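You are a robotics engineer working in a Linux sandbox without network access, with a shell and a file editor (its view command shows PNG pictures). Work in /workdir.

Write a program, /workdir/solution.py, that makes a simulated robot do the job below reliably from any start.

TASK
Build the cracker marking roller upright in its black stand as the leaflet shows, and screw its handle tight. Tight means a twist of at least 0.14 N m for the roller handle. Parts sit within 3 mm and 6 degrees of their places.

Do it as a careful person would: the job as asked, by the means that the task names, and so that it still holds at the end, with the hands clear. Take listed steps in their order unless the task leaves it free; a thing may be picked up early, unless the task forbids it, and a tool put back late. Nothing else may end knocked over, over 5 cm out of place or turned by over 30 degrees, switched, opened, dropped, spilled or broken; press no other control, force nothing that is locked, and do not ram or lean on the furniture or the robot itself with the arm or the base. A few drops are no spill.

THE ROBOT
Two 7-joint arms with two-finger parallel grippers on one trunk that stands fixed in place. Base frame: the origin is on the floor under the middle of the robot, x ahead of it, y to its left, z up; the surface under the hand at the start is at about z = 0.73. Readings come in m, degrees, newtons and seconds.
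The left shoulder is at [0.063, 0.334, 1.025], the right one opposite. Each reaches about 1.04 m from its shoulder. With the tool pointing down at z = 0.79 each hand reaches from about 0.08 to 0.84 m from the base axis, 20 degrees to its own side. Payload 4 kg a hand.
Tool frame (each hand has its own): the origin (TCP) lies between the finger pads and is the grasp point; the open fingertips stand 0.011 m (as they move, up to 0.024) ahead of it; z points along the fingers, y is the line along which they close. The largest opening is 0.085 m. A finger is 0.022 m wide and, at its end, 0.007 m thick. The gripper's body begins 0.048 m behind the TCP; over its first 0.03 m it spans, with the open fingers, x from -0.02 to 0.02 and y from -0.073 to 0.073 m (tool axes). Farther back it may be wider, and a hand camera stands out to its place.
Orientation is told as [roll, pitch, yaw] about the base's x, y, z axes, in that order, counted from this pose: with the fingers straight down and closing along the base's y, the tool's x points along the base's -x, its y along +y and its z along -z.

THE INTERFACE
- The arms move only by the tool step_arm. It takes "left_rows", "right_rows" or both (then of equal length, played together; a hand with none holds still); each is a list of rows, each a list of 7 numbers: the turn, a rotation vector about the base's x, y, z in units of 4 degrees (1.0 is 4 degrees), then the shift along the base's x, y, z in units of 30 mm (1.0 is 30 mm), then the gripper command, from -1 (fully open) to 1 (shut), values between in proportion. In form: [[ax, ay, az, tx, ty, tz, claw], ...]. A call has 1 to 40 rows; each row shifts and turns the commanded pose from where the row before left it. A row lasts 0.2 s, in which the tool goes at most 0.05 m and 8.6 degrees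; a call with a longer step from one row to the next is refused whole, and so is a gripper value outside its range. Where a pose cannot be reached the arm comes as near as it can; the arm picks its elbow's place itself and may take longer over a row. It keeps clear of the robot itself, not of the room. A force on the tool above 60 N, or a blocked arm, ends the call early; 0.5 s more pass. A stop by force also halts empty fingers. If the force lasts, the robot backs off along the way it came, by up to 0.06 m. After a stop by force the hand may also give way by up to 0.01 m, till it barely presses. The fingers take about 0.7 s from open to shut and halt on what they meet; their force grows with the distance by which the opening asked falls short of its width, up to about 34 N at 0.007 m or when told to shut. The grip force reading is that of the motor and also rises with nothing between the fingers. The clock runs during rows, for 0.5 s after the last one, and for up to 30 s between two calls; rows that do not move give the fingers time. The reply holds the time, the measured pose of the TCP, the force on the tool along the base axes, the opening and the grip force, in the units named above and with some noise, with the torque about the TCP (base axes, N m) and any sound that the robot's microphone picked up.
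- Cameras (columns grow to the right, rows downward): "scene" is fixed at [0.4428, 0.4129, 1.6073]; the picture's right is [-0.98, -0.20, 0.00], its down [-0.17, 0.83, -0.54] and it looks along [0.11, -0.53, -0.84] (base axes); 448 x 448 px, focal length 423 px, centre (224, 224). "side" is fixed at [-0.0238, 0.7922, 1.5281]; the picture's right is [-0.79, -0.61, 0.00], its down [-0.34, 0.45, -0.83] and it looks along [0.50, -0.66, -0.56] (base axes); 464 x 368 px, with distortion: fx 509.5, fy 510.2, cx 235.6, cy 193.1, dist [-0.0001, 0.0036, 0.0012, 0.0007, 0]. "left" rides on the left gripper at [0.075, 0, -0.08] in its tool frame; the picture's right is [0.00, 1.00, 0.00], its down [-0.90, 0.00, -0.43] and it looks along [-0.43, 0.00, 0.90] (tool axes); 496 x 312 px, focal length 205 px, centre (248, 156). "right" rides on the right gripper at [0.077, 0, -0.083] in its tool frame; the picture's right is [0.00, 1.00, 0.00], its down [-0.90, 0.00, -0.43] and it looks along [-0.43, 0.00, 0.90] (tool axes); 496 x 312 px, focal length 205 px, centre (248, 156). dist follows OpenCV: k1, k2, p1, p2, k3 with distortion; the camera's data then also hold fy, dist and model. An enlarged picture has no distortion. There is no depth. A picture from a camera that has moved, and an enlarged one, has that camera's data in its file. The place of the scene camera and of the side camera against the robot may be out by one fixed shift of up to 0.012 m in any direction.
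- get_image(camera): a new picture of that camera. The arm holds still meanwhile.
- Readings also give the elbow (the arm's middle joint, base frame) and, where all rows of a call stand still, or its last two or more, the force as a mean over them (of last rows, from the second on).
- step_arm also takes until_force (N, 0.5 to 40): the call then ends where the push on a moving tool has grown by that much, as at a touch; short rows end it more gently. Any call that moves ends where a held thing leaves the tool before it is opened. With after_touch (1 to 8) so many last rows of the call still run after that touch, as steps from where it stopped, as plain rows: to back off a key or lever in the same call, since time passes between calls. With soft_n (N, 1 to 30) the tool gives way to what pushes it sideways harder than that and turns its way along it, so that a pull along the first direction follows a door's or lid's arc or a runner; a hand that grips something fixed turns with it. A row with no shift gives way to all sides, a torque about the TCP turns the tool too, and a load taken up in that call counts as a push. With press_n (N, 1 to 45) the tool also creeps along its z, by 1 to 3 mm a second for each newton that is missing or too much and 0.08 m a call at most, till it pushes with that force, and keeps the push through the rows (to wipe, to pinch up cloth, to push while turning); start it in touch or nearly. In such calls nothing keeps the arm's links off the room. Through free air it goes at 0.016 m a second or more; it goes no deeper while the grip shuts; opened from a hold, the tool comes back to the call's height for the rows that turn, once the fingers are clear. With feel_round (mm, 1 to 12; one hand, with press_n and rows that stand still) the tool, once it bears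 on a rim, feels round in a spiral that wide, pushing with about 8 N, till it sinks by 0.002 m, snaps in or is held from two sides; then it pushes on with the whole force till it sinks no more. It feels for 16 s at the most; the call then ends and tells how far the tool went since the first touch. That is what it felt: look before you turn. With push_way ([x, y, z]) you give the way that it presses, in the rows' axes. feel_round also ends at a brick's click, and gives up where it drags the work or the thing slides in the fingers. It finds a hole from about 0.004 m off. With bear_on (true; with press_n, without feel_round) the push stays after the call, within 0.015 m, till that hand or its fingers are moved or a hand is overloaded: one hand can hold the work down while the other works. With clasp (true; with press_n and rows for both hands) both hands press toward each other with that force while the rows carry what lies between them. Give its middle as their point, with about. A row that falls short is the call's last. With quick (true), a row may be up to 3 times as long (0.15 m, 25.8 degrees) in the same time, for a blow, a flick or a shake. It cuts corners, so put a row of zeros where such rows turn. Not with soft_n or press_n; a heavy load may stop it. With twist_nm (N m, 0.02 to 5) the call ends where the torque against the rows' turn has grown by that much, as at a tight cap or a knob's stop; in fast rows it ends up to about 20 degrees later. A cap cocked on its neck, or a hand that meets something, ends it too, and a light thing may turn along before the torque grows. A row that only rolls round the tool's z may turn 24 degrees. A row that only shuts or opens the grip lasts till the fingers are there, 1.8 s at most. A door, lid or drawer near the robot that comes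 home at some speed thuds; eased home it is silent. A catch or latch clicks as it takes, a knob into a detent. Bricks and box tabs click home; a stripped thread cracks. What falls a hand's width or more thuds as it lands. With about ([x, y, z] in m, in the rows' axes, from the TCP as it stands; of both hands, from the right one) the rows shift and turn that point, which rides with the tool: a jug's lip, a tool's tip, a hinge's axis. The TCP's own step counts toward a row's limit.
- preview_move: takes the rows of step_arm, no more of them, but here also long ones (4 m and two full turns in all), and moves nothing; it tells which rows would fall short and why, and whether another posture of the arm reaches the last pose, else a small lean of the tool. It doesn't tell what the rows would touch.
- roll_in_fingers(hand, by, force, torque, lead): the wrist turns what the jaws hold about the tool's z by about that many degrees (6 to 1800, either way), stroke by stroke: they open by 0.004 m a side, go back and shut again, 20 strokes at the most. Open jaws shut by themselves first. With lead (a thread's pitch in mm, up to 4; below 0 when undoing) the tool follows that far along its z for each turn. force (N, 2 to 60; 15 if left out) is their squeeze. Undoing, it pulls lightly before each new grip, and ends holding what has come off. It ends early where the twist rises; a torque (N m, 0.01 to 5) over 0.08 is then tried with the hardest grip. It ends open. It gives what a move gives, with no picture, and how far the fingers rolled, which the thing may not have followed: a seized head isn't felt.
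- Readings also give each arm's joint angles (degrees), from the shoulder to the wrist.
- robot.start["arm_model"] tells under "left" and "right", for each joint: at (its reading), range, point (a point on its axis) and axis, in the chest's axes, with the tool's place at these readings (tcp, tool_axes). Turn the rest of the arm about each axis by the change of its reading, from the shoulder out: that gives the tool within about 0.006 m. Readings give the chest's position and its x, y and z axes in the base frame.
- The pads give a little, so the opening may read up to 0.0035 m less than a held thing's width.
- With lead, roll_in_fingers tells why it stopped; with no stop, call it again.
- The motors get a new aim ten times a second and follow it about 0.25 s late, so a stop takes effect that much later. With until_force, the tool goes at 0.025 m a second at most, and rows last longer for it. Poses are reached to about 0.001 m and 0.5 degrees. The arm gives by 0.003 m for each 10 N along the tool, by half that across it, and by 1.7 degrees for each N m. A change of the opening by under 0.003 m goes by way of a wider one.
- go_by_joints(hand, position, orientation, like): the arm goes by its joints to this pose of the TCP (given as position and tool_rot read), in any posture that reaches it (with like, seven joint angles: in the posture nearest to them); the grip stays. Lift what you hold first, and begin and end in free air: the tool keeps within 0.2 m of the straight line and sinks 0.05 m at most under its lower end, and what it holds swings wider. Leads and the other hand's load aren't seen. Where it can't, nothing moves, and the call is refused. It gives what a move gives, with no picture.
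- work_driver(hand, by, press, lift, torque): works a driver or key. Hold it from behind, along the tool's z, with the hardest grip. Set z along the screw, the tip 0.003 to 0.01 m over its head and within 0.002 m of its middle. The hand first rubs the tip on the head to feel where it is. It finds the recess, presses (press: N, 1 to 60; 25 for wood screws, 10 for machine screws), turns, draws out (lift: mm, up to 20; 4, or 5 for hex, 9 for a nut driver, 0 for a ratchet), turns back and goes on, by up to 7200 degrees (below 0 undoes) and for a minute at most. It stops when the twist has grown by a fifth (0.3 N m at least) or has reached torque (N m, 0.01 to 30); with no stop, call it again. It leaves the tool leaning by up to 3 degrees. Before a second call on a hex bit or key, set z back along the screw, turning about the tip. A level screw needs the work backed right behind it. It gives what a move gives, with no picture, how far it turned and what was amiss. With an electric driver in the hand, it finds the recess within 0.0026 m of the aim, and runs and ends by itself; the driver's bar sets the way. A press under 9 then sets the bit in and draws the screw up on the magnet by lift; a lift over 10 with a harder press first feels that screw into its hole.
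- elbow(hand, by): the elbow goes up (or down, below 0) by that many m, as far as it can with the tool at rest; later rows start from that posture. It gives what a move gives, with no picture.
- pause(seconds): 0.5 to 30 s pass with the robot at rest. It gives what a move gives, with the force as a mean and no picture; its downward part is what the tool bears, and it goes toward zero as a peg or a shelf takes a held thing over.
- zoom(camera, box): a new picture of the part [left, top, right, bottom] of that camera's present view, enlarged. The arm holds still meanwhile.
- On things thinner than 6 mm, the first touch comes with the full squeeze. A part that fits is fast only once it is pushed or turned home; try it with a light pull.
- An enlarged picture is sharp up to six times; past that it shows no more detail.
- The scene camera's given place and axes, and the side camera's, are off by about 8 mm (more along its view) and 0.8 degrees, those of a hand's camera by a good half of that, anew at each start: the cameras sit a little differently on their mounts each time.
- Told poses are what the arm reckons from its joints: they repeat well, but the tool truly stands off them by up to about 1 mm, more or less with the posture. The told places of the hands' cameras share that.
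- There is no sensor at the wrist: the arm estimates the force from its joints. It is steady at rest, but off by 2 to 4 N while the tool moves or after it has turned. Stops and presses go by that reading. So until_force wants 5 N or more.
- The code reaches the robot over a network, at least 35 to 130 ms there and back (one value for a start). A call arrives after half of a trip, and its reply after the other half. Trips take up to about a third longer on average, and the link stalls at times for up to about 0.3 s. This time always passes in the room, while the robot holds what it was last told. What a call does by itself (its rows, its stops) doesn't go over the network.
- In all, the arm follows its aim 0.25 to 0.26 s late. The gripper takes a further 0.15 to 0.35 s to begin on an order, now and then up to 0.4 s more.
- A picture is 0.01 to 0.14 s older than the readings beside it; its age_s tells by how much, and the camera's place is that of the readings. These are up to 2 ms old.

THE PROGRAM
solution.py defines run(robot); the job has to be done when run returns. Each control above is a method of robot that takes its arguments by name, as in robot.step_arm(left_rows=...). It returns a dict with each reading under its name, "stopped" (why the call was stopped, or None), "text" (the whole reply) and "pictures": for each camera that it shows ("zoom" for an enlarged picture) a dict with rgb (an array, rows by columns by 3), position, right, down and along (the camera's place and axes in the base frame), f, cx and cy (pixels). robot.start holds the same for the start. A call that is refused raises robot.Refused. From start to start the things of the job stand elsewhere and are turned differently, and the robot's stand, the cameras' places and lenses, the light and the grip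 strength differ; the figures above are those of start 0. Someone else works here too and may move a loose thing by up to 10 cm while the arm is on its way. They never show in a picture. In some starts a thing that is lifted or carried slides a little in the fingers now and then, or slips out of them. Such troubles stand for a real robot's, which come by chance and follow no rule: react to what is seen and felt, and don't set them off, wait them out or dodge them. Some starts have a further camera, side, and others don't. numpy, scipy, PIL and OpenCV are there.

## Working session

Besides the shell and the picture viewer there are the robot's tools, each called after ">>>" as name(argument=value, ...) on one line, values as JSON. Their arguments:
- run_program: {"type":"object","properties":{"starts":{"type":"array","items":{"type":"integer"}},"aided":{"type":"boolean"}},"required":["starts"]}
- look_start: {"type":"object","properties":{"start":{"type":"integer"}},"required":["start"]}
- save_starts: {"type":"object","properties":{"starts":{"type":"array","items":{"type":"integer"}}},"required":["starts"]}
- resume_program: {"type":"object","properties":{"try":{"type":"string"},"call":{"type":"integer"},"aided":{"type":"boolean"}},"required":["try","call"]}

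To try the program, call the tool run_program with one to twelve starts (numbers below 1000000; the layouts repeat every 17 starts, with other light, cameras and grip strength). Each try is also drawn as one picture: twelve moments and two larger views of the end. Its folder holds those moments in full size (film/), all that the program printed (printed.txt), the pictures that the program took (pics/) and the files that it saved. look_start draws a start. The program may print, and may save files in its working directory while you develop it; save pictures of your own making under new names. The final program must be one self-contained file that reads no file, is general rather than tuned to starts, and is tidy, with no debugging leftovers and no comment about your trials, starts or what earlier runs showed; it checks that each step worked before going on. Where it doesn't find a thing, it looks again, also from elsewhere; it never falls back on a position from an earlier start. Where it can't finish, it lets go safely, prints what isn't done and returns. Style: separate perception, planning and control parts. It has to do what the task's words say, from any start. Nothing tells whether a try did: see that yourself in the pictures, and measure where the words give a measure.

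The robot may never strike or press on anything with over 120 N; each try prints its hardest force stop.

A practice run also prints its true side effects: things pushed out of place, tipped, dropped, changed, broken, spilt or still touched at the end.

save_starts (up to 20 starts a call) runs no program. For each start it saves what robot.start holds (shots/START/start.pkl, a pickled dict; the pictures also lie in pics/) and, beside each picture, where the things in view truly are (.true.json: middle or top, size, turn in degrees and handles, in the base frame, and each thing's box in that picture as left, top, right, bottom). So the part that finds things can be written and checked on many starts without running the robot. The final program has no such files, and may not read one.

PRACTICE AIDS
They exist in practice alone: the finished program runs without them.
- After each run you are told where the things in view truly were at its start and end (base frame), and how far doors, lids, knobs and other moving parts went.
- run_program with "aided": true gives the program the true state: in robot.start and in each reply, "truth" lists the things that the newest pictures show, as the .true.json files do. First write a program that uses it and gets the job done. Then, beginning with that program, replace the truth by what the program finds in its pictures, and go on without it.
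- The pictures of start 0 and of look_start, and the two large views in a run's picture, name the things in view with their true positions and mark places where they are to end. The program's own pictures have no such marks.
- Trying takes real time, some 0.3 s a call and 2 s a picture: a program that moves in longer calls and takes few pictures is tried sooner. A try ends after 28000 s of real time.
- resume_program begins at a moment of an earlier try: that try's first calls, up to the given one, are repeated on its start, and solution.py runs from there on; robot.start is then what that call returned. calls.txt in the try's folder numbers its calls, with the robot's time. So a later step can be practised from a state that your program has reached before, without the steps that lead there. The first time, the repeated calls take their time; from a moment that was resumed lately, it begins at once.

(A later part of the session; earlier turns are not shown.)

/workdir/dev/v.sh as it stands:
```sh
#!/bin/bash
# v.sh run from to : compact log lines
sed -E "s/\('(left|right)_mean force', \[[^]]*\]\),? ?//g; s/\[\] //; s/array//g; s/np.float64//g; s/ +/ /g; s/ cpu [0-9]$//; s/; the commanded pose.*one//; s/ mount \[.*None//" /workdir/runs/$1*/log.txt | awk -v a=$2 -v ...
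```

>>> run_program(starts=[6,9,12,13,4,34,41,48,50,37,36,44])

```text
start 6: the program ran to its end; ended at 896 s after 424 calls; force stops 0; side effects: none; picture: runs/025_start6/film.png
truly, at the start (base frame, m): roller stand middle [0.47, -0.16, 0.76], turned -90.0 degrees; roller axle middle [0.33, -0.17, 0.752], turned 94.0 degrees; guide ring middle [0.58, -0.471, 0.745], turned -16.0 degrees; short spacer middle [0.514, 0.128, 0.746], turned -109.0 degrees; marking wheel middle [0.574, -0.106, 0.746], turned -100.0 degrees; long spacer middle [0.333, -0.448, 0.751], turned 111.0 degrees; marking wheel middle [0.322, -0.344, 0.746], turned -168.0 degrees; long spacer middle [0.314, 0.018, 0.751], turned 82.0 degrees; marking wheel middle [0.421, 0.036, 0.746], turned -56.0 degrees; short spacer middle [0.417, -0.042, 0.746], turned -131.0 degrees; guide ring middle [0.298, 0.189, 0.745], turned 149.0 degrees; roller handle middle [0.498, -0.28, 0.77], turned 104.0 degrees; red cloth middle [0.64, -0.664, 0.735], its own corners [[0.775, -0.593, 0.731], [0.768, -0.739, 0.731], [0.517, -0.764, 0.731], [0.51, -0.628, 0.731]], 56% lying open; leaflet middle [0.756, -0.179, 0.863], turned -89.0 degrees; grey prep board middle [0.43, -0.16, 0.735], turned -90.0 degrees
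truly, at the end (base frame, m): roller stand middle [0.47, -0.16, 0.76], turned -90.0 degrees; roller axle middle [0.47, -0.16, 0.846], turned -2.0 degrees; guide ring middle [0.47, -0.159, 0.924], turned 27.0 degrees; short spacer middle [0.47, -0.16, 0.913], turned -82.0 degrees; marking wheel middle [0.47, -0.16, 0.868], turned -101.0 degrees; long spacer middle [0.47, -0.159, 0.884], turned -146.0 degrees; marking wheel middle [0.47, -0.16, 0.901], turned -155.0 degrees; long spacer middle [0.471, -0.16, 0.851], turned 126.0 degrees; marking wheel middle [0.47, -0.159, 0.834], turned -28.0 degrees; short spacer middle [0.47, -0.16, 0.822], turned -129.0 degrees; guide ring middle [0.47, -0.159, 0.811], turned -167.0 degrees; roller handle middle [0.47, -0.16, 0.961], turned 117.0 degrees; red cloth middle [0.64, -0.664, 0.735], its own corners [[0.775, -0.593, 0.731], [0.768, -0.739, 0.731], [0.517, -0.764, 0.731], [0.51, -0.628, 0.731]], 56% lying open; grey prep board middle [0.43, -0.16, 0.735], turned -90.0 degrees; cream cloth middle [0.657, 0.35, 0.739], its own corners [[0.534, 0.255, 0.731], [0.541, 0.406, 0.731], [0.779, 0.451, 0.731], [0.778, 0.29, 0.731]], 43% lying open
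With the short spacer: the fingers shut to 0.000 m, which is not the short spacer. | The handle bears a twist of 0.37 N m. | The roller is built. real 2504

start 9: the program ran to its end; ended at 1002 s after 447 calls; force stops 0; side effects: none; picture: runs/025_start9/film.png
truly, at the start (base frame, m): roller stand middle [0.508, -0.208, 0.76], turned -42.0 degrees; roller axle middle [0.378, -0.184, 0.752], turned 93.0 degrees; guide ring middle [0.504, -0.499, 0.745], turned 88.0 degrees; short spacer middle [0.306, 0.069, 0.741], turned 25.0 degrees; marking wheel middle [0.489, 0.018, 0.746], turned -167.0 degrees; long spacer middle [0.627, -0.116, 0.751], turned -114.0 degrees; marking wheel middle [0.506, -0.35, 0.746], turned -162.0 degrees; long spacer middle [0.307, -0.034, 0.747], turned 177.0 degrees; marking wheel middle [0.559, 0.169, 0.746], turned -32.0 degrees; short spacer middle [0.327, -0.387, 0.746], turned 125.0 degrees; guide ring middle [0.582, -0.012, 0.745], turned 176.0 degrees; roller handle middle [0.598, -0.503, 0.77], turned 166.0 degrees; grey prep board middle [0.478, -0.175, 0.735], turned -91.0 degrees; leaflet middle [0.833, -0.173, 0.863], turned -91.0 degrees
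truly, at the end (base frame, m): roller stand middle [0.509, -0.208, 0.76], turned -42.0 degrees; roller axle middle [0.509, -0.208, 0.846], turned -44.0 degrees; guide ring middle [0.509, -0.208, 0.924], turned 133.0 degrees; short spacer middle [0.509, -0.208, 0.822], turned 128.0 degrees; marking wheel middle [0.509, -0.208, 0.834], turned 164.0 degrees; long spacer middle [0.509, -0.208, 0.851], turned -127.0 degrees; marking wheel middle [0.509, -0.208, 0.901], turned -163.0 degrees; long spacer middle [0.509, -0.209, 0.884], turned -77.0 degrees; marking wheel middle [0.509, -0.208, 0.868], turned -108.0 degrees; short spacer middle [0.509, -0.208, 0.913], turned -147.0 degrees; guide ring middle [0.508, -0.208, 0.811], turned 176.0 degrees; roller handle middle [0.509, -0.208, 0.961], turned -164.0 degrees; red cloth middle [0.689, -0.664, 0.735], its own corners [[0.824, -0.594, 0.731], [0.817, -0.739, 0.731], [0.567, -0.765, 0.731], [0.559, -0.628, 0.731]], 56% lying open; grey prep board middle [0.478, -0.175, 0.735], turned -91.0 degrees
With the short spacer: the short spacer has left the fingers. | With the short spacer: the short spacer has left the fingers. | The handle bears a twist of 0.46 N m. | The roller is built. real 2708

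start 12: the program ran to its end; ended at 852 s after 397 calls; force stops 0; side effects: none; picture: runs/025_start12/film.png
truly, at the start (base frame, m): roller stand middle [0.489, -0.095, 0.76], turned 5.0 degrees; roller axle middle [0.38, -0.07, 0.752], turned 91.0 degrees; guide ring middle [0.621, -0.166, 0.745], turned -156.0 degrees; short spacer middle [0.394, 0.289, 0.746], turned -165.0 degrees; marking wheel middle [0.517, 0.305, 0.744], turned 16.0 degrees; long spacer middle [0.345, -0.223, 0.751], turned 7.0 degrees; marking wheel middle [0.312, -0.296, 0.743], turned -27.0 degrees; long spacer middle [0.576, 0.012, 0.751], turned 98.0 degrees; marking wheel middle [0.652, 0.219, 0.741], turned 41.0 degrees; short spacer middle [0.47, -0.263, 0.746], turned 145.0 degrees; guide ring middle [0.437, 0.17, 0.745], turned -64.0 degrees; roller handle middle [0.619, -0.047, 0.77], turned -128.0 degrees; grey prep board middle [0.48, -0.06, 0.735], turned -90.0 degrees; red cloth middle [0.69, -0.564, 0.735], its own corners [[0.825, -0.493, 0.731], [0.818, -0.639, 0.731], [0.567, -0.664, 0.731], [0.56, -0.528, 0.731]], 56% lying open
truly, at the end (base frame, m): roller stand middle [0.489, -0.095, 0.76], turned 5.0 degrees; roller axle middle [0.489, -0.095, 0.846], turned 3.0 degrees; guide ring middle [0.489, -0.095, 0.924], turned -140.0 degrees; short spacer middle [0.49, -0.095, 0.822], turned 137.0 degrees; marking wheel middle [0.489, -0.095, 0.868], turned -87.0 degrees; long spacer middle [0.489, -0.095, 0.884], turned 42.0 degrees; marking wheel middle [0.489, -0.095, 0.901], turned 96.0 degrees; long spacer middle [0.489, -0.096, 0.851], turned 87.0 degrees; marking wheel middle [0.489, -0.095, 0.834], turned -50.0 degrees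; short spacer middle [0.489, -0.095, 0.913], turned -136.0 degrees; guide ring middle [0.489, -0.095, 0.811], turned -61.0 degrees; roller handle middle [0.489, -0.095, 0.961], turned -147.0 degrees; spice jar middle [0.276, -0.519, 1.34], turned -167.0 degrees; red cloth middle [0.69, -0.564, 0.735], its own corners [[0.825, -0.493, 0.731], [0.818, -0.639, 0.731], [0.567, -0.664, 0.731], [0.56, -0.528, 0.731]], 56% lying open; spice jar middle [0.173, -0.522, 1.34], turned -177.0 degrees
The handle bears a twist of 0.43 N m. | The roller is built. real 2424

start 13: the program ran to its end; ended at 1055 s after 473 calls; force stops 0; side effects: none; picture: runs/025_start13/film.png
truly, at the start (base frame, m): roller stand middle [0.546, -0.11, 0.76], turned 119.0 degrees; roller axle middle [0.43, -0.17, 0.752], turned 91.0 degrees; guide ring middle [0.391, -0.34, 0.745], turned 154.0 degrees; short spacer middle [0.651, 0.018, 0.746], turned -116.0 degrees; marking wheel middle [0.477, 0.195, 0.746], turned 130.0 degrees; long spacer middle [0.36, -0.095, 0.747], turned 179.0 degrees; marking wheel middle [0.574, -0.488, 0.746], turned -177.0 degrees; long spacer middle [0.705, -0.237, 0.746], turned 48.0 degrees; marking wheel middle [0.53, 0.067, 0.746], turned 33.0 degrees; short spacer middle [0.521, -0.405, 0.746], turned 30.0 degrees; guide ring middle [0.671, 0.143, 0.745], turned 95.0 degrees; roller handle middle [0.402, -0.015, 0.77], turned 142.0 degrees; grey prep board middle [0.53, -0.16, 0.735], turned -90.0 degrees
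truly, at the end (base frame, m): roller stand middle [0.546, -0.11, 0.76], turned 119.0 degrees; roller axle middle [0.546, -0.11, 0.846], turned 27.0 degrees; guide ring middle [0.546, -0.11, 0.924], turned -101.0 degrees; short spacer middle [0.546, -0.11, 0.822], turned -120.0 degrees; marking wheel middle [0.546, -0.11, 0.868], turned 157.0 degrees; long spacer middle [0.546, -0.11, 0.884], turned -38.0 degrees; marking wheel middle [0.546, -0.11, 0.901], turned -121.0 degrees; long spacer middle [0.546, -0.11, 0.851], turned 132.0 degrees; marking wheel middle [0.546, -0.11, 0.834], turned 69.0 degrees; short spacer middle [0.546, -0.11, 0.913], turned 104.0 degrees; guide ring middle [0.546, -0.11, 0.811], turned 77.0 degrees; roller handle middle [0.546, -0.11, 0.961], turned 117.0 degrees; grey prep board middle [0.53, -0.16, 0.735], turned -90.0 degrees; red cloth middle [0.74, -0.664, 0.735], its own corners [[0.875, -0.593, 0.731], [0.868, -0.739, 0.731], [0.617, -0.764, 0.731], [0.61, -0.628, 0.731]], 56% lying open
With the marking wheel: the marking wheel has left the fingers. | With the long spacer: the long spacer has left the fingers. | With the short spacer: the fingers shut to 0.000 m, which is not the short spacer. | The handle bears a twist of 0.43 N m. | The roller is built. real 2651

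start 4: the program ran to its end; ended at 832 s after 402 calls; force stops 0; side effects: none; picture: runs/025_start4/film.png
truly, at the start (base frame, m): roller stand middle [0.548, -0.087, 0.76], turned 71.0 degrees; roller axle middle [0.43, -0.12, 0.752], turned 92.0 degrees; guide ring middle [0.43, -0.465, 0.745], turned 93.0 degrees; short spacer middle [0.663, -0.062, 0.746], turned -179.0 degrees; marking wheel middle [0.506, 0.185, 0.746], turned 103.0 degrees; long spacer middle [0.7, -0.168, 0.747], turned 76.0 degrees; marking wheel middle [0.621, -0.459, 0.746], turned -114.0 degrees; long spacer middle [0.361, 0.133, 0.748], turned -18.0 degrees; marking wheel middle [0.409, 0.221, 0.746], turned -169.0 degrees; short spacer middle [0.528, -0.486, 0.741], turned -149.0 degrees; guide ring middle [0.487, 0.075, 0.745], turned 114.0 degrees; roller handle middle [0.354, -0.188, 0.76], turned -71.0 degrees; spice jar middle [0.326, -0.569, 1.34], turned -167.0 degrees; grey prep board middle [0.53, -0.11, 0.735], turned -90.0 degrees
truly, at the end (base frame, m): roller stand middle [0.548, -0.087, 0.76], turned 71.0 degrees; roller axle middle [0.548, -0.087, 0.846], turned -112.0 degrees; guide ring middle [0.548, -0.087, 0.924], turned -155.0 degrees; short spacer middle [0.548, -0.087, 0.913], turned 158.0 degrees; marking wheel middle [0.548, -0.087, 0.834], turned 66.0 degrees; long spacer middle [0.548, -0.087, 0.851], turned 171.0 degrees; marking wheel middle [0.548, -0.087, 0.901], turned -46.0 degrees; long spacer middle [0.548, -0.087, 0.884], turned -174.0 degrees; marking wheel middle [0.547, -0.087, 0.868], turned 155.0 degrees; short spacer middle [0.548, -0.087, 0.822], turned -79.0 degrees; guide ring middle [0.548,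 -0.087, 0.811], turned 138.0 degrees; roller handle middle [0.548, -0.087, 0.961], turned -82.0 degrees; spice jar middle [0.326, -0.569, 1.34], turned -167.0 degrees; grey prep board middle [0.53, -0.11, 0.735], turned -90.0 degrees
The handle bears a twist of 0.33 N m. | The roller is built. real 2480

start 34: the program ran to its end; ended at 1230 s after 467 calls; force stops 0; side effects: none; picture: runs/025_start34/film.png
truly, at the start (base frame, m): roller stand middle [0.656, -0.075, 0.76], turned -19.0 degrees; roller axle middle [0.48, -0.07, 0.752], turned 98.0 degrees; guide ring middle [0.712, -0.344, 0.745], turned 115.0 degrees; short spacer middle [0.457, 0.109, 0.746], turned -84.0 degrees; marking wheel middle [0.573, 0.042, 0.746], turned -163.0 degrees; long spacer middle [0.44, -0.279, 0.751], turned -31.0 degrees; marking wheel middle [0.648, -0.235, 0.746], turned -126.0 degrees; long spacer middle [0.714, 0.138, 0.751], turned 122.0 degrees; marking wheel middle [0.421, 0.19, 0.746], turned 28.0 degrees; short spacer middle [0.603, -0.359, 0.746], turned 144.0 degrees; guide ring middle [0.545, 0.135, 0.745], turned 120.0 degrees; roller handle middle [0.802, -0.09, 0.742], turned 41.0 degrees; grey prep board middle [0.58, -0.06, 0.735], turned -90.0 degrees
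truly, at the end (base frame, m): roller stand middle [0.656, -0.075, 0.76], turned -19.0 degrees; roller axle middle [0.656, -0.075, 0.846], turned -109.0 degrees; guide ring middle [0.712, -0.344, 0.745], turned 115.0 degrees; short spacer middle [0.457, 0.109, 0.746], turned -84.0 degrees; marking wheel middle [0.657, -0.075, 0.834], turned -166.0 degrees; long spacer middle [0.657, -0.075, 0.851], turned 40.0 degrees; marking wheel middle [0.656, -0.075, 0.868], turned -83.0 degrees; long spacer middle [0.714, 0.138, 0.751], turned 122.0 degrees; marking wheel middle [0.421, 0.19, 0.746], turned 28.0 degrees; short spacer middle [0.657, -0.074, 0.822], turned -164.0 degrees; guide ring middle [0.656, -0.075, 0.811], turned 145.0 degrees; roller handle middle [0.802, -0.09, 0.742], turned 41.0 degrees
truly, parts that move: white cracker carton right front ear turns from 90 (shut) to 0 (open) degrees: -0 at the start, -0 to -0 on the way, -0 at the end
With the short spacer: the fingers shut to 0.000 m, which is not the short spacer. | With the long spacer: no long spacer is to be seen. | With the long spacer: the long spacer is no longer where it was. | With the long spacer: the long spacer is no longer where it was. | With the long spacer: no long spacer is to be seen. | Not done; still to be mounted: long spacer, marking wheel, short spacer, guide ring, handle. real 2068

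start 41: the program ran to its end; ended at 927 s after 428 calls; force stops 0; side effects: none; picture: runs/025_start41/film.png
truly, at the start (base frame, m): roller stand middle [0.682, -0.301, 0.76], turned 3.0 degrees; roller axle middle [0.471, -0.074, 0.752], turned 101.0 degrees; guide ring middle [0.557, -0.364, 0.745], turned -20.0 degrees; short spacer middle [0.664, 0.246, 0.746], turned 59.0 degrees; marking wheel middle [0.548, 0.107, 0.746], turned -39.0 degrees; long spacer middle [0.739, -0.203, 0.748], turned 99.0 degrees; marking wheel middle [0.565, -0.236, 0.746], turned -57.0 degrees; long spacer middle [0.72, -0.086, 0.751], turned -113.0 degrees; marking wheel middle [0.406, 0.207, 0.743], turned 55.0 degrees; short spacer middle [0.426, -0.324, 0.746], turned -5.0 degrees; guide ring middle [0.42, 0.115, 0.745], turned 98.0 degrees; roller handle middle [0.764, 0.097, 0.742], turned 52.0 degrees; grey prep board middle [0.571, -0.065, 0.735], turned -91.0 degrees; leaflet middle [0.889, 0.068, 0.863], turned -94.0 degrees
truly, at the end (base frame, m): roller stand middle [0.682, -0.301, 0.76], turned 2.0 degrees; roller axle middle [0.682, -0.301, 0.846], turned -90.0 degrees; guide ring middle [0.682, -0.301, 0.811], turned -6.0 degrees; short spacer middle [0.681, -0.3, 0.913], turned -31.0 degrees; marking wheel middle [0.682, -0.3, 0.868], turned -71.0 degrees; long spacer middle [0.681, -0.301, 0.884], turned 9.0 degrees; marking wheel middle [0.682, -0.3, 0.834], turned -43.0 degrees; long spacer middle [0.681, -0.3, 0.851], turned -142.0 degrees; marking wheel middle [0.682, -0.3, 0.901], turned -128.0 degrees; short spacer middle [0.682, -0.3, 0.822], turned 39.0 degrees; guide ring middle [0.681, -0.3, 0.924], turned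 68.0 degrees; roller handle middle [0.682, -0.301, 0.961], turned 120.0 degrees
The handle bears a twist of 0.58 N m. | The roller is built. real 2620

start 48: the program ran to its end; ended at 200 s after 80 calls; force stops 0; side effects: none; picture: runs/025_start48/film.png
truly, at the start (base frame, m): roller stand middle [0.513, -0.012, 0.76], turned -88.0 degrees; roller axle middle [0.283, -0.123, 0.752], turned 104.0 degrees; guide ring middle [0.351, -0.484, 0.742], turned -108.0 degrees; short spacer middle [0.317, 0.03, 0.746], turned -110.0 degrees; marking wheel middle [0.497, 0.099, 0.746], turned 14.0 degrees; long spacer middle [0.209, -0.059, 0.746], turned 163.0 degrees; marking wheel middle [0.533, -0.178, 0.746], turned -166.0 degrees; long spacer middle [0.216, 0.088, 0.747], turned -123.0 degrees; marking wheel middle [0.382, -0.118, 0.746], turned 68.0 degrees; short spacer middle [0.381, -0.024, 0.746], turned -41.0 degrees; guide ring middle [0.509, 0.218, 0.745], turned 133.0 degrees; roller handle middle [0.309, -0.413, 0.77], turned -22.0 degrees; leaflet middle [0.726, -0.175, 0.863], turned -77.0 degrees; grey prep board middle [0.383, -0.115, 0.735], turned -91.0 degrees
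truly, at the end (base frame, m): roller stand middle [0.513, -0.012, 0.76], turned -88.0 degrees; roller axle middle [0.283, -0.123, 0.752], turned 104.0 degrees; guide ring middle [0.351, -0.484, 0.742], turned -108.0 degrees; short spacer middle [0.317, 0.03, 0.746], turned -110.0 degrees; marking wheel middle [0.497, 0.099, 0.746], turned 14.0 degrees; long spacer middle [0.209, -0.059, 0.746], turned 163.0 degrees; marking wheel middle [0.533, -0.178, 0.746], turned -166.0 degrees; long spacer middle [0.216, 0.088, 0.747], turned -123.0 degrees; marking wheel middle [0.382, -0.118, 0.746], turned 68.0 degrees; short spacer middle [0.381, -0.024, 0.746], turned -41.0 degrees; guide ring middle [0.509, 0.218, 0.745], turned 133.0 degrees; roller handle middle [0.309, -0.413, 0.77], turned -22.0 degrees; red cloth middle [0.59, -0.614, 0.735], its own corners [[0.725, -0.543, 0.731], [0.718, -0.689, 0.731], [0.467, -0.714, 0.731], [0.46, -0.578, 0.731]], 56% lying open; cream cloth middle [0.607, 0.4, 0.739], its own corners [[0.484, 0.305, 0.731], [0.491, 0.456, 0.731], [0.729, 0.501, 0.731], [0.728, 0.34, 0.731]], 43% lying open; grey prep board middle [0.383, -0.115, 0.735], turned -91.0 degrees; leaflet middle [0.726, -0.175, 0.863], turned -77.0 degrees
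With the axle: there is no free way for the right arm. | With the axle: there is no free way for the right arm. | With the axle: there is no free way for the right arm. | With the axle: there is no free way for the right arm. | With the axle: there is no free way for the right arm. | Not done; still to be mounted: axle, guide ring, short spacer, marking wheel, long spacer, marking wheel, long real 274

start 50: the program ran to its end; ended at 803 s after 398 calls; force stops 0; side effects: none; picture: runs/025_start50/film.png
truly, at the start (base frame, m): roller stand middle [0.521, -0.102, 0.76], turned -133.0 degrees; roller axle middle [0.33, -0.12, 0.752], turned 100.0 degrees; guide ring middle [0.306, -0.359, 0.745], turned 10.0 degrees; short spacer middle [0.392, 0.249, 0.746], turned 34.0 degrees; marking wheel middle [0.321, 0.063, 0.746], turned 143.0 degrees; long spacer middle [0.283, -0.242, 0.751], turned -100.0 degrees; marking wheel middle [0.458, -0.459, 0.746], turned -175.0 degrees; long spacer middle [0.417, 0.175, 0.751], turned 116.0 degrees; marking wheel middle [0.532, 0.223, 0.746], turned 99.0 degrees; short spacer middle [0.529, -0.358, 0.746], turned -15.0 degrees; guide ring middle [0.573, 0.11, 0.745], turned 175.0 degrees; roller handle middle [0.537, -0.441, 0.77], turned 88.0 degrees; grey prep board middle [0.43, -0.11, 0.735], turned -90.0 degrees; red cloth middle [0.639, -0.614, 0.735], its own corners [[0.774, -0.544, 0.731], [0.767, -0.689, 0.731], [0.517, -0.715, 0.731], [0.509, -0.578, 0.731]], 56% lying open; leaflet middle [0.773, -0.169, 0.863], turned -104.0 degrees
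truly, at the end (base frame, m): roller stand middle [0.521, -0.102, 0.76], turned -133.0 degrees; roller axle middle [0.521, -0.102, 0.846], turned -46.0 degrees; guide ring middle [0.522, -0.102, 0.924], turned 130.0 degrees; short spacer middle [0.522, -0.102, 0.913], turned -46.0 degrees; marking wheel middle [0.521, -0.102, 0.868], turned 141.0 degrees; long spacer middle [0.522, -0.102, 0.884], turned -54.0 degrees; marking wheel middle [0.522, -0.102, 0.901], turned -54.0 degrees; long spacer middle [0.521, -0.102, 0.851], turned 84.0 degrees; marking wheel middle [0.521, -0.103, 0.834], turned 53.0 degrees; short spacer middle [0.521, -0.103, 0.822], turned 29.0 degrees; guide ring middle [0.521, -0.102, 0.811], turned 174.0 degrees; roller handle middle [0.521, -0.102, 0.961], turned 134.0 degrees; red cloth middle [0.639, -0.614, 0.735], its own corners [[0.774, -0.544, 0.731], [0.767, -0.689, 0.731], [0.517, -0.715, 0.731], [0.509, -0.578, 0.731]], 56% lying open; leaflet middle [0.773, -0.169, 0.863], turned -104.0 degrees; grey prep board middle [0.43, -0.11, 0.735], turned -90.0 degrees; cream cloth middle [0.657, 0.4, 0.739], its own corners [[0.534, 0.305, 0.731], [0.541, 0.456, 0.731], [0.779, 0.5, 0.731], [0.778, 0.34, 0.731]], 43% lying open
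The handle bears a twist of 0.31 N m. | The roller is built. real 2306

start 37: the program ran to its end; ended at 846 s after 419 calls; force stops 0; side effects: none; picture: runs/025_start37/film.png
truly, at the start (base frame, m): roller stand middle [0.687, -0.038, 0.76], turned -136.0 degrees; roller axle middle [0.48, -0.07, 0.752], turned 102.0 degrees; guide ring middle [0.427, -0.286, 0.745], turned 49.0 degrees; short spacer middle [0.451, 0.23, 0.746], turned -143.0 degrees; marking wheel middle [0.603, 0.183, 0.746], turned -130.0 degrees; long spacer middle [0.534, -0.286, 0.751], turned 14.0 degrees; marking wheel middle [0.469, -0.417, 0.746], turned 166.0 degrees; long spacer middle [0.522, 0.316, 0.746], turned 64.0 degrees; marking wheel middle [0.483, 0.134, 0.746], turned 131.0 degrees; short spacer middle [0.567, 0.109, 0.746], turned 145.0 degrees; guide ring middle [0.703, 0.153, 0.745], turned 125.0 degrees; roller handle middle [0.395, -0.042, 0.76], turned 175.0 degrees; grey prep board middle [0.58, -0.06, 0.735], turned -90.0 degrees
truly, at the end (base frame, m): roller stand middle [0.687, -0.038, 0.76], turned -136.0 degrees; roller axle middle [0.687, -0.038, 0.846], turned -48.0 degrees; guide ring middle [0.687, -0.038, 0.924], turned 138.0 degrees; short spacer middle [0.687, -0.038, 0.822], turned -162.0 degrees; marking wheel middle [0.687, -0.038, 0.834], turned -166.0 degrees; long spacer middle [0.687, -0.038, 0.851], turned 85.0 degrees; marking wheel middle [0.687, -0.037, 0.868], turned -123.0 degrees; long spacer middle [0.687, -0.038, 0.884], turned -48.0 degrees; marking wheel middle [0.687, -0.038, 0.901], turned 101.0 degrees; short spacer middle [0.687, -0.038, 0.913], turned 116.0 degrees; guide ring middle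 [0.687, -0.038, 0.811], turned 120.0 degrees; roller handle middle [0.687, -0.038, 0.961], turned 72.0 degrees
With the short spacer: the fingers shut to 0.000 m, which is not the short spacer. | The handle bears a twist of 0.29 N m. | The roller is built. real 2458

start 36: the program ran to its end; ended at 853 s after 403 calls; force stops 0; side effects: none; picture: runs/025_start36/film.png
truly, at the start (base frame, m): roller stand middle [0.464, 0.01, 0.76], turned -91.0 degrees; roller axle middle [0.378, -0.069, 0.752], turned 88.0 degrees; guide ring middle [0.453, -0.304, 0.745], turned -46.0 degrees; short spacer middle [0.515, 0.126, 0.746], turned 10.0 degrees; marking wheel middle [0.327, 0.169, 0.746], turned 28.0 degrees; long spacer middle [0.54, -0.383, 0.751], turned -72.0 degrees; marking wheel middle [0.641, -0.36, 0.744], turned -115.0 degrees; long spacer middle [0.65, -0.235, 0.746], turned 166.0 degrees; marking wheel middle [0.634, 0.011, 0.746], turned -145.0 degrees; short spacer middle [0.469, -0.424, 0.744], turned -169.0 degrees; guide ring middle [0.35, 0.279, 0.745], turned -151.0 degrees; roller handle middle [0.507, -0.232, 0.77], turned 165.0 degrees; grey prep board middle [0.478, -0.059, 0.735], turned -90.0 degrees
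truly, at the end (base frame, m): roller stand middle [0.464, 0.01, 0.76], turned -91.0 degrees; roller axle middle [0.464, 0.01, 0.846], turned -93.0 degrees; guide ring middle [0.464, 0.009, 0.924], turned -50.0 degrees; short spacer middle [0.464, 0.01, 0.822], turned 6.0 degrees; marking wheel middle [0.464, 0.009, 0.901], turned -5.0 degrees; long spacer middle [0.464, 0.009, 0.884], turned 27.0 degrees; marking wheel middle [0.464, 0.009, 0.868], turned -18.0 degrees; long spacer middle [0.464, 0.01, 0.851], turned -95.0 degrees; marking wheel middle [0.464, 0.01, 0.834], turned -178.0 degrees; short spacer middle [0.464, 0.009, 0.913], turned 10.0 degrees; guide ring middle [0.464, 0.01, 0.811], turned -140.0 degrees; roller handle middle [0.464, 0.01, 0.961], turned 177.0 degrees; red cloth middle [0.689, -0.564, 0.735], its own corners [[0.824, -0.494, 0.731], [0.817, -0.639, 0.731], [0.567, -0.665, 0.731], [0.559, -0.528, 0.731]], 56% lying open
truly, parts that move: white cracker carton right back ear turns from 90 (shut) to 0 (open) degrees: 0 at the start, 0 to 0 on the way, 0 at the end; white cracker carton right side turns from 90 (shut) to 0 (open) degrees: 0 at the start, 0 to 0 on the way, 0 at the end; white cracker carton right lid wing turns from 90 (shut) to 0 (open) degrees: 0 at the start, 0 to 0 on the way, 0 at the end; white cracker carton right front ear turns from 90 (shut) to 0 (open) degrees: -0 at the start, -0 to -0 on the way, -0 at the end
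The handle bears a twist of 0.64 N m. | The roller is built. real 2560

start 44: the program ran to its end; ended at 950 s after 442 calls; force stops 0; side effects: none; picture: runs/025_start44/film.png
truly, at the start (base frame, m): roller stand middle [0.474, -0.049, 0.76], turned 83.0 degrees; roller axle middle [0.38, -0.07, 0.752], turned 89.0 degrees; guide ring middle [0.383, -0.394, 0.745], turned 90.0 degrees; short spacer middle [0.586, 0.285, 0.746], turned 114.0 degrees; marking wheel middle [0.342, 0.219, 0.746], turned 131.0 degrees; long spacer middle [0.5, -0.399, 0.751], turned 94.0 degrees; marking wheel middle [0.313, -0.238, 0.743], turned -73.0 degrees; long spacer middle [0.563, 0.196, 0.751], turned -17.0 degrees; marking wheel middle [0.341, 0.099, 0.746], turned 131.0 degrees; short spacer middle [0.572, -0.393, 0.746], turned -114.0 degrees; guide ring middle [0.639, -0.031, 0.745], turned 107.0 degrees; roller handle middle [0.542, 0.14, 0.77], turned 40.0 degrees; grey prep board middle [0.48, -0.06, 0.735], turned -90.0 degrees; leaflet middle [0.809, -0.002, 0.863], turned -90.0 degrees
truly, at the end (base frame, m): roller stand middle [0.474, -0.049, 0.76], turned 83.0 degrees; roller axle middle [0.474, -0.049, 0.846], turned -99.0 degrees; guide ring middle [0.474, -0.049, 0.924], turned -145.0 degrees; short spacer middle [0.474, -0.049, 0.822], turned 102.0 degrees; marking wheel middle [0.474, -0.049, 0.868], turned 89.0 degrees; long spacer middle [0.474, -0.048, 0.884], turned -177.0 degrees; marking wheel middle [0.474, -0.049, 0.901], turned -5.0 degrees; long spacer middle [0.474, -0.049, 0.851], turned -26.0 degrees; marking wheel middle [0.473, -0.049, 0.834], turned 142.0 degrees; short spacer middle [0.474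, -0.049, 0.913], turned -47.0 degrees; guide ring middle [0.474, -0.049, 0.811], turned 80.0 degrees; roller handle middle [0.474, -0.049, 0.961], turned 36.0 degrees; red cloth middle [0.69, -0.564, 0.735], its own corners [[0.825, -0.493, 0.731], [0.818, -0.639, 0.731], [0.567, -0.664, 0.731], [0.56, -0.528, 0.731]], 56% lying open
With the marking wheel: the marking wheel has left the fingers. | The handle bears a twist of 0.50 N m. | The roller is built. real 2602
```

```bash
cd /workdir; dev/v.sh 025_start48 0 100 | grep -v " step " | head -50 | cut -c1-190; for s in 6 13 34 37; do echo "== $s"; dev/v.sh 025_start$s 0 10000 | grep -B14 "fingers shut to" | cut -c1-200; done
```

```text
2 t8/14 r go_b [0.3019, -0.3555, 1.0002] w 0.0853 F [-0.3, 0.9, -4.3] Tz -0.18 ('J', [-1, -2, -31, 126, 31, 68, 28])
3 t12/18 r go_b [0.42, -0.4298, 1.0002] w 0.0853 F [1.6, -0.4, -2.7] Tz -0.06 ('J', [-20, 0, -10, 119, 10, 42, -26])
> follow_route right cost -1.4 lean None at [ 0.42 -0.43 1. ] z [ 0.3 -0.17 -0.94] J [-13 0 -3 120 10 42 -26]
5 t24/30 l go_b [0.2819, 0.0908, 1.0676] w 0.0853 F [1.5, 1.9, -0.2] Tz -0.07 ('J', [55, -6, -12, 113, 24, 65, -76])
> follow_route left cost 0.4 lean None at [0.282 0.091 1.067] z [ 0.42 -0. -0.91] J [ 56 -6 -11 113 24 64 -76]
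7 zoom left [128, 174, 367, 290]
8 zoom left [82, 0, 413, 208]
9 t36/44 l go_b [0.3873, 0.2109, 1.0673] w 0.0853 F [-0.6, -0.8, -1.5] Tz -0.08 ('J', [7, 4, 10, 104, -26, 75, 100])
> follow_route left cost 0.5 lean None at [0.387 0.211 1.067] z [-0. -0.42 -0.91] J [ 5 4 8 104 -26 75 100]
11 zoom left [128, 174, 367, 290]
12 zoom left [82, 0, 413, 208]
13 t41/56 l go_b [0.3396, 0.5004, 1.0] w 0.0853 F [2.7, 0.6, -1.8] Tz 0.01 ('J', [-24, 6, 9, 110, -1, 65, 63])
> follow_route left cost -2.5 lean None at [0.34 0.5 1. ] z [ 0. 0. -1.] J [-25 6 7 109 -1 65 62]
!! With the axle: there is no free way for the right arm.
16 t50/71 l go_b [0.2821, 0.0908, 1.068] w 0.0853 F [2.3, 1.8, -1.0] Tz -0.29 ('J', [55, -6, -12, 113, 24, 64, -77])
> follow_route left cost 0.3 lean None at [0.282 0.091 1.067] z [ 0.42 -0. -0.91] J [ 56 -6 -11 113 24 64 -76]
18 zoom left [128, 174, 367, 290]
19 zoom left [82, 0, 413, 208]
20 t62/87 l go_b [0.3872, 0.2108, 1.0671] w 0.0853 F [-0.4, 0.4, -0.8] Tz -0.13 ('J', [8, 4, 10, 104, -26, 75, 100])
> follow_route left cost 0.5 lean None at [0.387 0.211 1.067] z [-0. -0.42 -0.91] J [ 5 4 8 104 -26 75 100]
22 zoom left [128, 174, 367, 290]
23 zoom left [82, 0, 413, 208]
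24 t67/98 l go_b [0.34, 0.5, 0.9995] w 0.0853 F [1.5, 0.8, -0.7] Tz 0.09 ('J', [-22, 6, 11, 110, -1, 65, 63])
> follow_route left cost -2.5 lean None at [0.34 0.5 1. ] z [ 0. 0. -1.] J [-25 6 7 109 -1 65 62]
!! With the axle: there is no free way for the right arm.
27 t77/114 l go_b [0.2819, 0.0906, 1.0674] w 0.0853 F [2.1, 1.7, -1.6] Tz -0.24 ('J', [51, -6, -16, 113, 24, 64, -76])
> follow_route left cost 0.3 lean None at [0.282 0.091 1.067] z [ 0.42 -0. -0.91] J [ 56 -6 -11 113 24 64 -76]
29 zoom left [128, 174, 367, 290]
30 zoom left [82, 0, 413, 208]
31 t88/129 l go_b [0.3872, 0.2113, 1.0673] w 0.0853 F [1.1, -0.8, -1.7] Tz -0.2 ('J', [7, 4, 10, 104, -27, 75, 100])
> follow_route left cost 0.5 lean None at [0.387 0.211 1.067] z [-0. -0.42 -0.91] J [ 5 4 8 104 -26 75 100]
33 zoom left [128, 174, 367, 290]
34 zoom left [82, 0, 413, 208]
35 t93/139 l go_b [0.3398, 0.501, 1.0001] w 0.0853 F [2.1, 0.3, -0.4] Tz 0.17 ('J', [-24, 6, 8, 109, -1, 65, 63])
> follow_route left cost -2.5 lean None at [0.34 0.5 1. ] z [ 0. 0. -1.] J [-25 6 7 109 -1 65 62]
!! With the axle: there is no free way for the right arm.
38 t103/154 l go_b [0.2816, 0.0907, 1.0673] w 0.0853 F [1.4, 1.8, -0.9] Tz -0.17 ('J', [55, -6, -12, 113, 24, 64, -76])
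> follow_route left cost 0.3 lean None at [0.282 0.091 1.067] z [ 0.42 -0. -0.91] J [ 56 -6 -11 113 24 64 -76]
40 zoom left [128, 174, 367, 290]
41 zoom left [82, 0, 413, 208]
42 t115/170 l go_b [0.387, 0.2106, 1.0671] w 0.0853 F [-0.2, 1.0, -0.1] Tz -0.1 ('J', [6, 4, 9, 104, -26, 75, 100])
> follow_route left cost 0.5 lean None at [0.387 0.211 1.067] z [-0. -0.42 -0.91] J [ 5 4 8 104 -26 75 100]
44 zoom left [128, 174, 367, 290]
45 zoom left [82, 0, 413, 208]
46 t120/178 l go_b [0.3401, 0.5007, 0.9995] w 0.0853 F [2.3, 0.0, 0.3] Tz 0.01 ('J', [-24, 6, 8, 109, -1, 65, 63])
> follow_route left cost -2.5 lean None at [0.34 0.5 1. ] z [ 0. 0. -1.] J [-25 6 7 109 -1 65 62]
!! With the axle: there is no free way for the right arm.
49 t130/192 l go_b [0.2822, 0.0911, 1.0671] w 0.0853 F [3.8, 1.3, -1.5] Tz -0.24 ('J', [56, -6, -11, 113, 24, 65, -77])
> follow_route left cost 0.3 lean None at [0.282 0.091 1.067] z [ 0.42 -0. -0.91] J [ 56 -6 -11 113 24 64 -76]
51 zoom left [128, 174, 367, 290]
== 6
76 t192/394 l go_b [0.487, -0.1055, 1.0306] w 0.054 F [-0.2, 1.2, -0.8] Tz 0.03 ('J', [-10, 56, -68, 79, 0, 49, 70])
77 t194/396 l go_b [0.4209, -0.0405, 0.827] w 0.054 F [-0.1, -0.2, -0.7] Tz 0.02 ('J', [5, 56, -44, 85, 7, 54, 95])
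78 t195/398 l step n3 d[-0.3 0.4 -0.3] c-0.27 [0.4204, -0.0392, 0.8267] w 0.054 F [-1.3, -0.1, -0.7] Tz 0.19 
> follow_route left cost 1.2 lean (30, 0.0) at [ 0.421 -0.04 0.827] z [-0.35 -0.35 -0.87] J [ 6 56 -44 85 7 54 95]
79 t196/399 l step n3 d[0. 0. 0.] c-0.27 [0.4204, -0.0392, 0.8266] w 0.054 F [-1.3, 0.0, -0.8] Tz 0.17 
80 zoom left [146, 129, 350, 257]
# 011_see_again short spacer [0.88, 0.9] (([ 0.417 , -0.0418, 0.746 ]), 'moved', ([-0.7, 1.2, 0. ]), 'tilt', 0, 0)
81 t197/401 l step n3 d[-0.5 0.3 0.1] c-0.27 [0.4197, -0.04, 0.8265] w 0.054 F [-0.9, 0.6, -0.3] Tz 0.19 
82 t198/403 l step n3 d[0.2 1.1 0.2] c-0.27 [0.4197, -0.0384, 0.8266] w 0.054 F [0.0, -0.5, 0.0] Tz -0.15 
83 t202/408 l step n14 d[ 0.2 -0.5 -59.9] c-0.27 {'until_force': 6.0} [0.4196, -0.0384, 0.7668] w 0.054 F [-1.0, 2.1, -0.1] Tz 0.31 
> feel left 0.6
84 t204/411 l step n3 d[0. 0. 0.] c1.00 [0.4197, -0.0382, 0.767] w 0.0 F [-1.2, 1.7, -0.3] Tz 0.24 
85 t206/413 l step n3 d[0. 0. 0.] c-0.27 [0.4197, -0.0382, 0.767] w 0.054 F [-1.2, 1.8, -0.4] Tz 0.24 
86 t207/415 l step n6 d[ 0.2 -0.7 59.7] c-0.27 [0.4204, -0.0389, 0.8265] w 0.054 F [-0.5, 2.3, -2.2] Tz 0.24 
!! With the short spacer: the fingers shut to 0.000 m, which is not the short spacer.
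== 13
270 t624/1120 r step n3 d[0. 0. 0.] c-0.27 [0.5384, -0.1167, 0.9781] w 0.0545 F [2.6, -0.2, -1.4] Tz 0.07 
271 t626/1122 r go_b [0.539, -0.1173, 1.0301] w 0.0545 F [0.1, -1.1, 0.3] Tz 0.08 ('J', [20, 23, -4, 81, 0, 66, 6])
272 t630/1127 r go_b [0.5223, -0.4054, 0.8254] w 0.0545 F [0.2, -0.3, -0.4] Tz 0.09 ('J', [1, 34, 8, 106, 7, 34, -61])
273 t631/1128 r step n3 d[0.1 0. 0.4] c-0.27 [0.5223, -0.4054, 0.8257] w 0.0545 F [0.3, 0.0, -0.3] Tz 0.07 
> follow_route right cost 1.1 lean (10, 0.0) at [ 0.522 -0.405 0.826] z [ 0.09 -0.15 -0.98] J [ 1 34 7 106 8 34 -62]
274 t632/1129 r step n3 d[0. 0. 0.] c-0.27 [0.5223, -0.4054, 0.8257] w 0.0545 F [0.4, -0.1, -0.3] Tz 0.07 
275 zoom right [154, 113, 344, 232]
# 047_see_again short spacer [0.79, 0.78] (([ 0.5216, -0.4045, 0.746 ]), 'moved', ([-0.3, 0.1, 0. ]), 'tilt', 0, 0)
276 t634/1132 r step n3 d[-0.3 0.1 0.1] c-0.27 [0.5223, -0.4053, 0.8267] w 0.0545 F [1.1, -0.9, -0.3] Tz 0.03 
277 t637/1138 r step n15 d[ -0.3 0. -60.9] c-0.27 {'until_force': 6.0} [0.522, -0.4051, 0.7654] w 0.0545 F [-1.5, 1.0, 0.2] Tz 0.15 
> feel left 0.5
278 t639/1142 r step n3 d[0. 0. 0.] c1.00 [0.5221, -0.4051, 0.7655] w 0.0 F [-1.1, 0.8, -0.1] Tz 0.09 
279 t641/1145 r step n3 d[0. 0. 0.] c-0.27 [0.5218, -0.4054, 0.7658] w 0.0547 F [-1.0, 1.5, -0.1] Tz 0.02 
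280 t643/1147 r step n6 d[ 0.2 0.1 60. ] c-0.27 [0.5231, -0.4052, 0.8249] w 0.0547 F [0.3, 0.2, -1.1] Tz 0.0 
!! With the short spacer: the fingers shut to 0.000 m, which is not the short spacer.
== 34
72 t178/383 l step n3 d[0.7 0.2 0.1] c-0.84 [0.3408, 0.5003, 1.0002] w 0.0781 F [2.3, -1.0, 1.5] Tz 0.11 
> follow_route left cost -2.3 lean None at [0.34 0.5 1. ] z [ 0. 0. -1.] J [-32 6 -1 109 0 65 61]
73 t183/388 r go_b [0.6019, -0.3549, 0.8263] w 0.0544 F [-0.8, 0.0, 3.6] Tz 0.08 ('J', [26, 46, 21, 91, 22, 45, -102])
74 t184/389 r step n3 d[-0. -0.6 0.4] c-0.27 [0.6024, -0.356, 0.8273] w 0.0544 F [-0.2, -0.1, 2.4] Tz -0.05 
> follow_route right cost 1.4 lean (30, 0.0) at [ 0.602 -0.355 0.827] z [ 0.13 -0.48 -0.87] J [ 25 46 19 91 23 45 -104]
75 t185/391 r step n3 d[0. 0. 0.] c-0.27 [0.6024, -0.356, 0.8272] w 0.0544 F [-0.1, -0.1, 2.1] Tz -0.05 
76 zoom right [145, 133, 349, 261]
# 011_see_again short spacer [0.87, 0.87] (([ 0.6032, -0.3591, 0.746 ]), 'moved', ([0.3, 0.3, 0. ]), 'tilt', 0, 0)
77 t187/394 r step n3 d[-0.2 0.9 -0.5] c-0.27 [0.6017, -0.355, 0.8264] w 0.0544 F [0.2, -0.1, 3.5] Tz 0.09 
78 t190/399 r step n14 d[ 0.5 -0.1 -59.7] c-0.27 {'until_force': 6.0} [0.6019, -0.3557, 0.7663] w 0.0541 F [-1.0, 0.2, 1.1] Tz -0.05 
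> feel left 0.8
79 t192/402 r step n3 d[0. 0. 0.] c1.00 [0.602, -0.3556, 0.7665] w 0.0 F [-0.7, 0.3, 0.2] Tz 0.13 
80 t194/404 r step n3 d[0. 0. 0.] c-0.27 [0.6017, -0.3558, 0.7667] w 0.0536 F [-0.6, 0.4, 0.5] Tz 0.15 
81 t196/407 r step n6 d[ 0.5 0.7 60. ] c-0.27 [0.6014, -0.3544, 0.8268] w 0.0536 F [-1.8, 1.3, -2.0] Tz 0.14 
!! With the short spacer: the fingers shut to 0.000 m, which is not the short spacer.
== 37
> rank_grasps [('l', 30, 0.0, 1.2), ('l', 30, 0.0, 1.3), ('l', 30, 0.0, 1.3), ('l', 30, 0.0, 1.3), ('l', 30, 0.0, 1.3)]
75 t170/378 l step n3 d[0. 0. 0.] c-0.27 [0.688, 0.0185, 0.8632] w 0.0544 F [-1.0, 2.6, -0.6] Tz 0.46 
76 t172/381 l go_b [0.5692, 0.1139, 0.8272] w 0.0544 F [0.4, -0.3, -0.3] Tz 0.26 ('J', [-12, 61, -42, 72, 8, 64, 101])
77 t173/382 l step n3 d[ 0. 0.1 -0.5] c-0.27 [0.5692, 0.114, 0.8267] w 0.0544 F [0.7, 0.2, -0.9] Tz 0.16 
> follow_route left cost 1.2 lean (30, 0.0) at [0.569 0.114 0.827] z [-0.25 -0.43 -0.87] J [-12 61 -42 71 8 65 101]
78 t174/383 l step n3 d[0. 0. 0.] c-0.27 [0.5691, 0.114, 0.8266] w 0.0544 F [0.0, -0.1, -1.0] Tz 0.23 
79 zoom left [144, 134, 342, 258]
# 011_see_again short spacer [0.87, 0.88] (([0.567 , 0.1098, 0.746 ]), 'moved', ([-0.2, -0.7, 0. ]), 'tilt', 0, 0)
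80 t175/385 l step n3 d[-0.1 -0.6 0.1] c-0.27 [0.5692, 0.1141, 0.8265] w 0.0544 F [0.6, 0.8, -0.1] Tz 0.23 
81 t178/390 l step n14 d[ -0.2 -0.7 -59.8] c-0.27 {'until_force': 6.0} [0.5694, 0.1124, 0.7663] w 0.0544 F [-0.7, 0.4, 1.5] Tz 0.03 
> feel left 1.1
82 t181/393 l step n3 d[0. 0. 0.] c1.00 [0.5695, 0.1124, 0.7665] w 0.0 F [-0.5, 1.0, 1.5] Tz 0.02 
83 t183/396 l step n3 d[0. 0. 0.] c-0.27 [0.569, 0.1122, 0.7664] w 0.0544 F [-1.0, 0.7, 1.7] Tz 0.04 
84 t184/397 l step n6 d[ 0. 1.2 60.3] c-0.27 [0.5693, 0.1131, 0.8271] w 0.0544 F [-1.3, -0.3, 0.5] Tz -0.03 
!! With the short spacer: the fingers shut to 0.000 m, which is not the short spacer.
```

```bash
cd /workdir && for s in 6 13 34 37; do echo "== $s"; awk '/fingers shut to/{f=1} f&&/short spacer/{print; n++} n>4{exit}' runs/025_start$s/log.txt | cut -c1-170; done; echo; grep -E "^!!|read_survey|^#  .*long|see_again long" runs/025_start34/log.txt | cut -c1-170 | head -40
```

```text
== 6
!! With the short spacer: the fingers shut to 0.000 m, which is not the short spacer.
#     short spacer [0.515  0.1275 0.746 ] 0
#     short spacer [ 0.5008 -0.0577  0.746 ] 0
# 013_see_again short spacer [0.81, 0.86] (array([ 0.4999, -0.0563,  0.746 ]), 'moved', array([-0.9,  1.4,  0. ]), 'tilt', 0, 0)
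# 014_see_held short spacer [0.88, 0.88] ('moved', array([-0.6, -0. , -0.1]), 'turned', array([ 0.3, -0.5,  0.2]))
== 13
!! With the short spacer: the fingers shut to 0.000 m, which is not the short spacer.
#     short spacer [ 0.4588 -0.3742  0.746 ] 0
# 049_see_again short spacer [0.86, 0.86] (array([ 0.4588, -0.3738,  0.746 ]), 'moved', array([-0. ,  0.4,  0. ]), 'tilt', 0, 0)
# 050_see_held short spacer [0.82, 0.82] ('moved', array([-0.4,  0. , -1.5]), 'turned', array([ 0. , -0.6,  0. ]))
# 052_see_held short spacer [0.84, 0.84] ('moved', array([ 0.1, -0. , -0.1]), 'turned', array([-0.1,  0.1, -0. ]))
== 34
!! With the short spacer: the fingers shut to 0.000 m, which is not the short spacer.
#     short spacer [ 0.6626 -0.2945  0.746 ] 0
#     short spacer [0.4562 0.1083 0.746 ] 0
#     short spacer [ 0.6626 -0.2943  0.746 ] 0
#     short spacer [0.4561 0.108  0.746 ] 0
== 37
!! With the short spacer: the fingers shut to 0.000 m, which is not the short spacer.
#     short spacer [0.4507 0.2309 0.746 ] 0
#     short spacer [0.523  0.1709 0.746 ] 0
# 013_see_again short spacer [0.93, 0.93] (array([0.4508, 0.2308, 0.746 ]), 'moved', array([ 0.1, -0. ,  0. ]), 'tilt', 0, 0)
# 014_see_held short spacer [0.92, 0.92] ('moved', array([ 0.1, -0. ,  0.1]), 'turned', array([ 0.4, -0.7,  0.2]))

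# 001_read_survey 11 of 11 board [ 0.5796 -0.0606  0.735 ] stand [ 0.6559 -0.0754  0.76  ] leaflet [ 0.8436 -0.0662  0.73  ]
#     long spacer [ 0.4401 -0.279   0.751 ] 0
#     long spacer [ 0.4113 -0.1221  0.7448] 103
!! Step 1: the axle is in place.
!! Step 2: the guide ring is in place.
!! With the short spacer: the fingers shut to 0.000 m, which is not the short spacer.
# 012_read_survey 8 of 9 board [ 0.5796 -0.0606  0.735 ] stand [ 0.6559 -0.0755  0.76  ] leaflet [ 0.8436 -0.0662  0.73  ]
#     long spacer [ 0.44   -0.2791  0.751 ] 0
# 013_read_survey 8 of 9 board [ 0.5796 -0.0606  0.735 ] stand [ 0.6559 -0.0754  0.76  ] leaflet [ 0.8436 -0.0662  0.73  ]
#     long spacer [ 0.4401 -0.2788  0.751 ] 0
# 014_read_survey 8 of 9 board [ 0.5796 -0.0606  0.735 ] stand [ 0.6561 -0.0755  0.76  ] leaflet [ 0.8436 -0.0662  0.73  ]
#     long spacer [ 0.4402 -0.2789  0.751 ] 0
!! Step 3: the short spacer is in place.
!! Step 4: the marking wheel is in place.
# 027_see_again long spacer [0.94, 0.9] (array([ 0.4403, -0.2788,  0.751 ]), 'moved', array([0.1, 0.1, 0. ]), 'tilt', 0, 0)
!! Step 5: the long spacer is in place.
!! Step 6: the marking wheel is in place.
!! With the long spacer: no long spacer is to be seen.
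# 039_read_survey 5 of 5 board [ 0.5796 -0.0606  0.735 ] stand [ 0.6561 -0.0755  0.76  ] leaflet [ 0.8436 -0.0662  0.73  ]
#     long spacer [ 0.4105 -0.1254  0.7429] 103
# 040_see_again long spacer [0.11, 0.06] None
!! With the long spacer: the long spacer is no longer where it was.
# 041_read_survey 5 of 5 board [ 0.5796 -0.0606  0.735 ] stand [ 0.6561 -0.0756  0.76  ] leaflet [ 0.8436 -0.0662  0.73  ]
#     long spacer [ 0.4111 -0.1246  0.7439] 103
# 042_see_again long spacer [0.14, 0.11] None
!! With the long spacer: the long spacer is no longer where it was.
# 043_read_survey 4 of 5 board [ 0.5796 -0.0606  0.735 ] stand [ 0.6562 -0.0755  0.76  ] leaflet [ 0.8436 -0.0662  0.73  ]
# 044_read_survey 4 of 5 board [ 0.5796 -0.0606  0.735 ] stand [ 0.6563 -0.0756  0.76  ] leaflet [ 0.8436 -0.0662  0.73  ]
# 045_read_survey 4 of 5 board [ 0.5796 -0.0606  0.735 ] stand [ 0.6564 -0.0755  0.76  ] leaflet [ 0.8436 -0.0662  0.73  ]
!! With the long spacer: no long spacer is to be seen.
# 048_read_survey 4 of 5 board [ 0.5796 -0.0606  0.735 ] stand [ 0.6562 -0.0756  0.76  ] leaflet [ 0.8436 -0.0662  0.73  ]
# 049_read_survey 4 of 5 board [ 0.5796 -0.0606  0.735 ] stand [ 0.6562 -0.0756  0.76  ] leaflet [ 0.8436 -0.0662  0.73  ]
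# 050_read_survey 4 of 5 board [ 0.5796 -0.0606  0.735 ] stand [ 0.6562 -0.0754  0.76  ] leaflet [ 0.8436 -0.0662  0.73  ]
!! With the long spacer: no long spacer is to be seen.
# 053_read_survey 5 of 5 board [ 0.5796 -0.0606  0.735 ] stand [ 0.6561 -0.0756  0.76  ] leaflet [ 0.8436 -0.0662  0.73  ]
#     long spacer [ 0.411  -0.1198  0.7449] 103
# 054_see_again long spacer [0.1] None
!! With the long spacer: the long spacer is no longer where it was.
# 055_read_survey 4 of 5 board [ 0.5796 -0.0606  0.735 ] stand [ 0.6562 -0.0756  0.76  ] leaflet [ 0.8436 -0.0662  0.73  ]
# 056_read_survey 4 of 5 board [ 0.5796 -0.0606  0.735 ] stand [ 0.6563 -0.0758  0.76  ] leaflet [ 0.8436 -0.0662  0.73  ]
```

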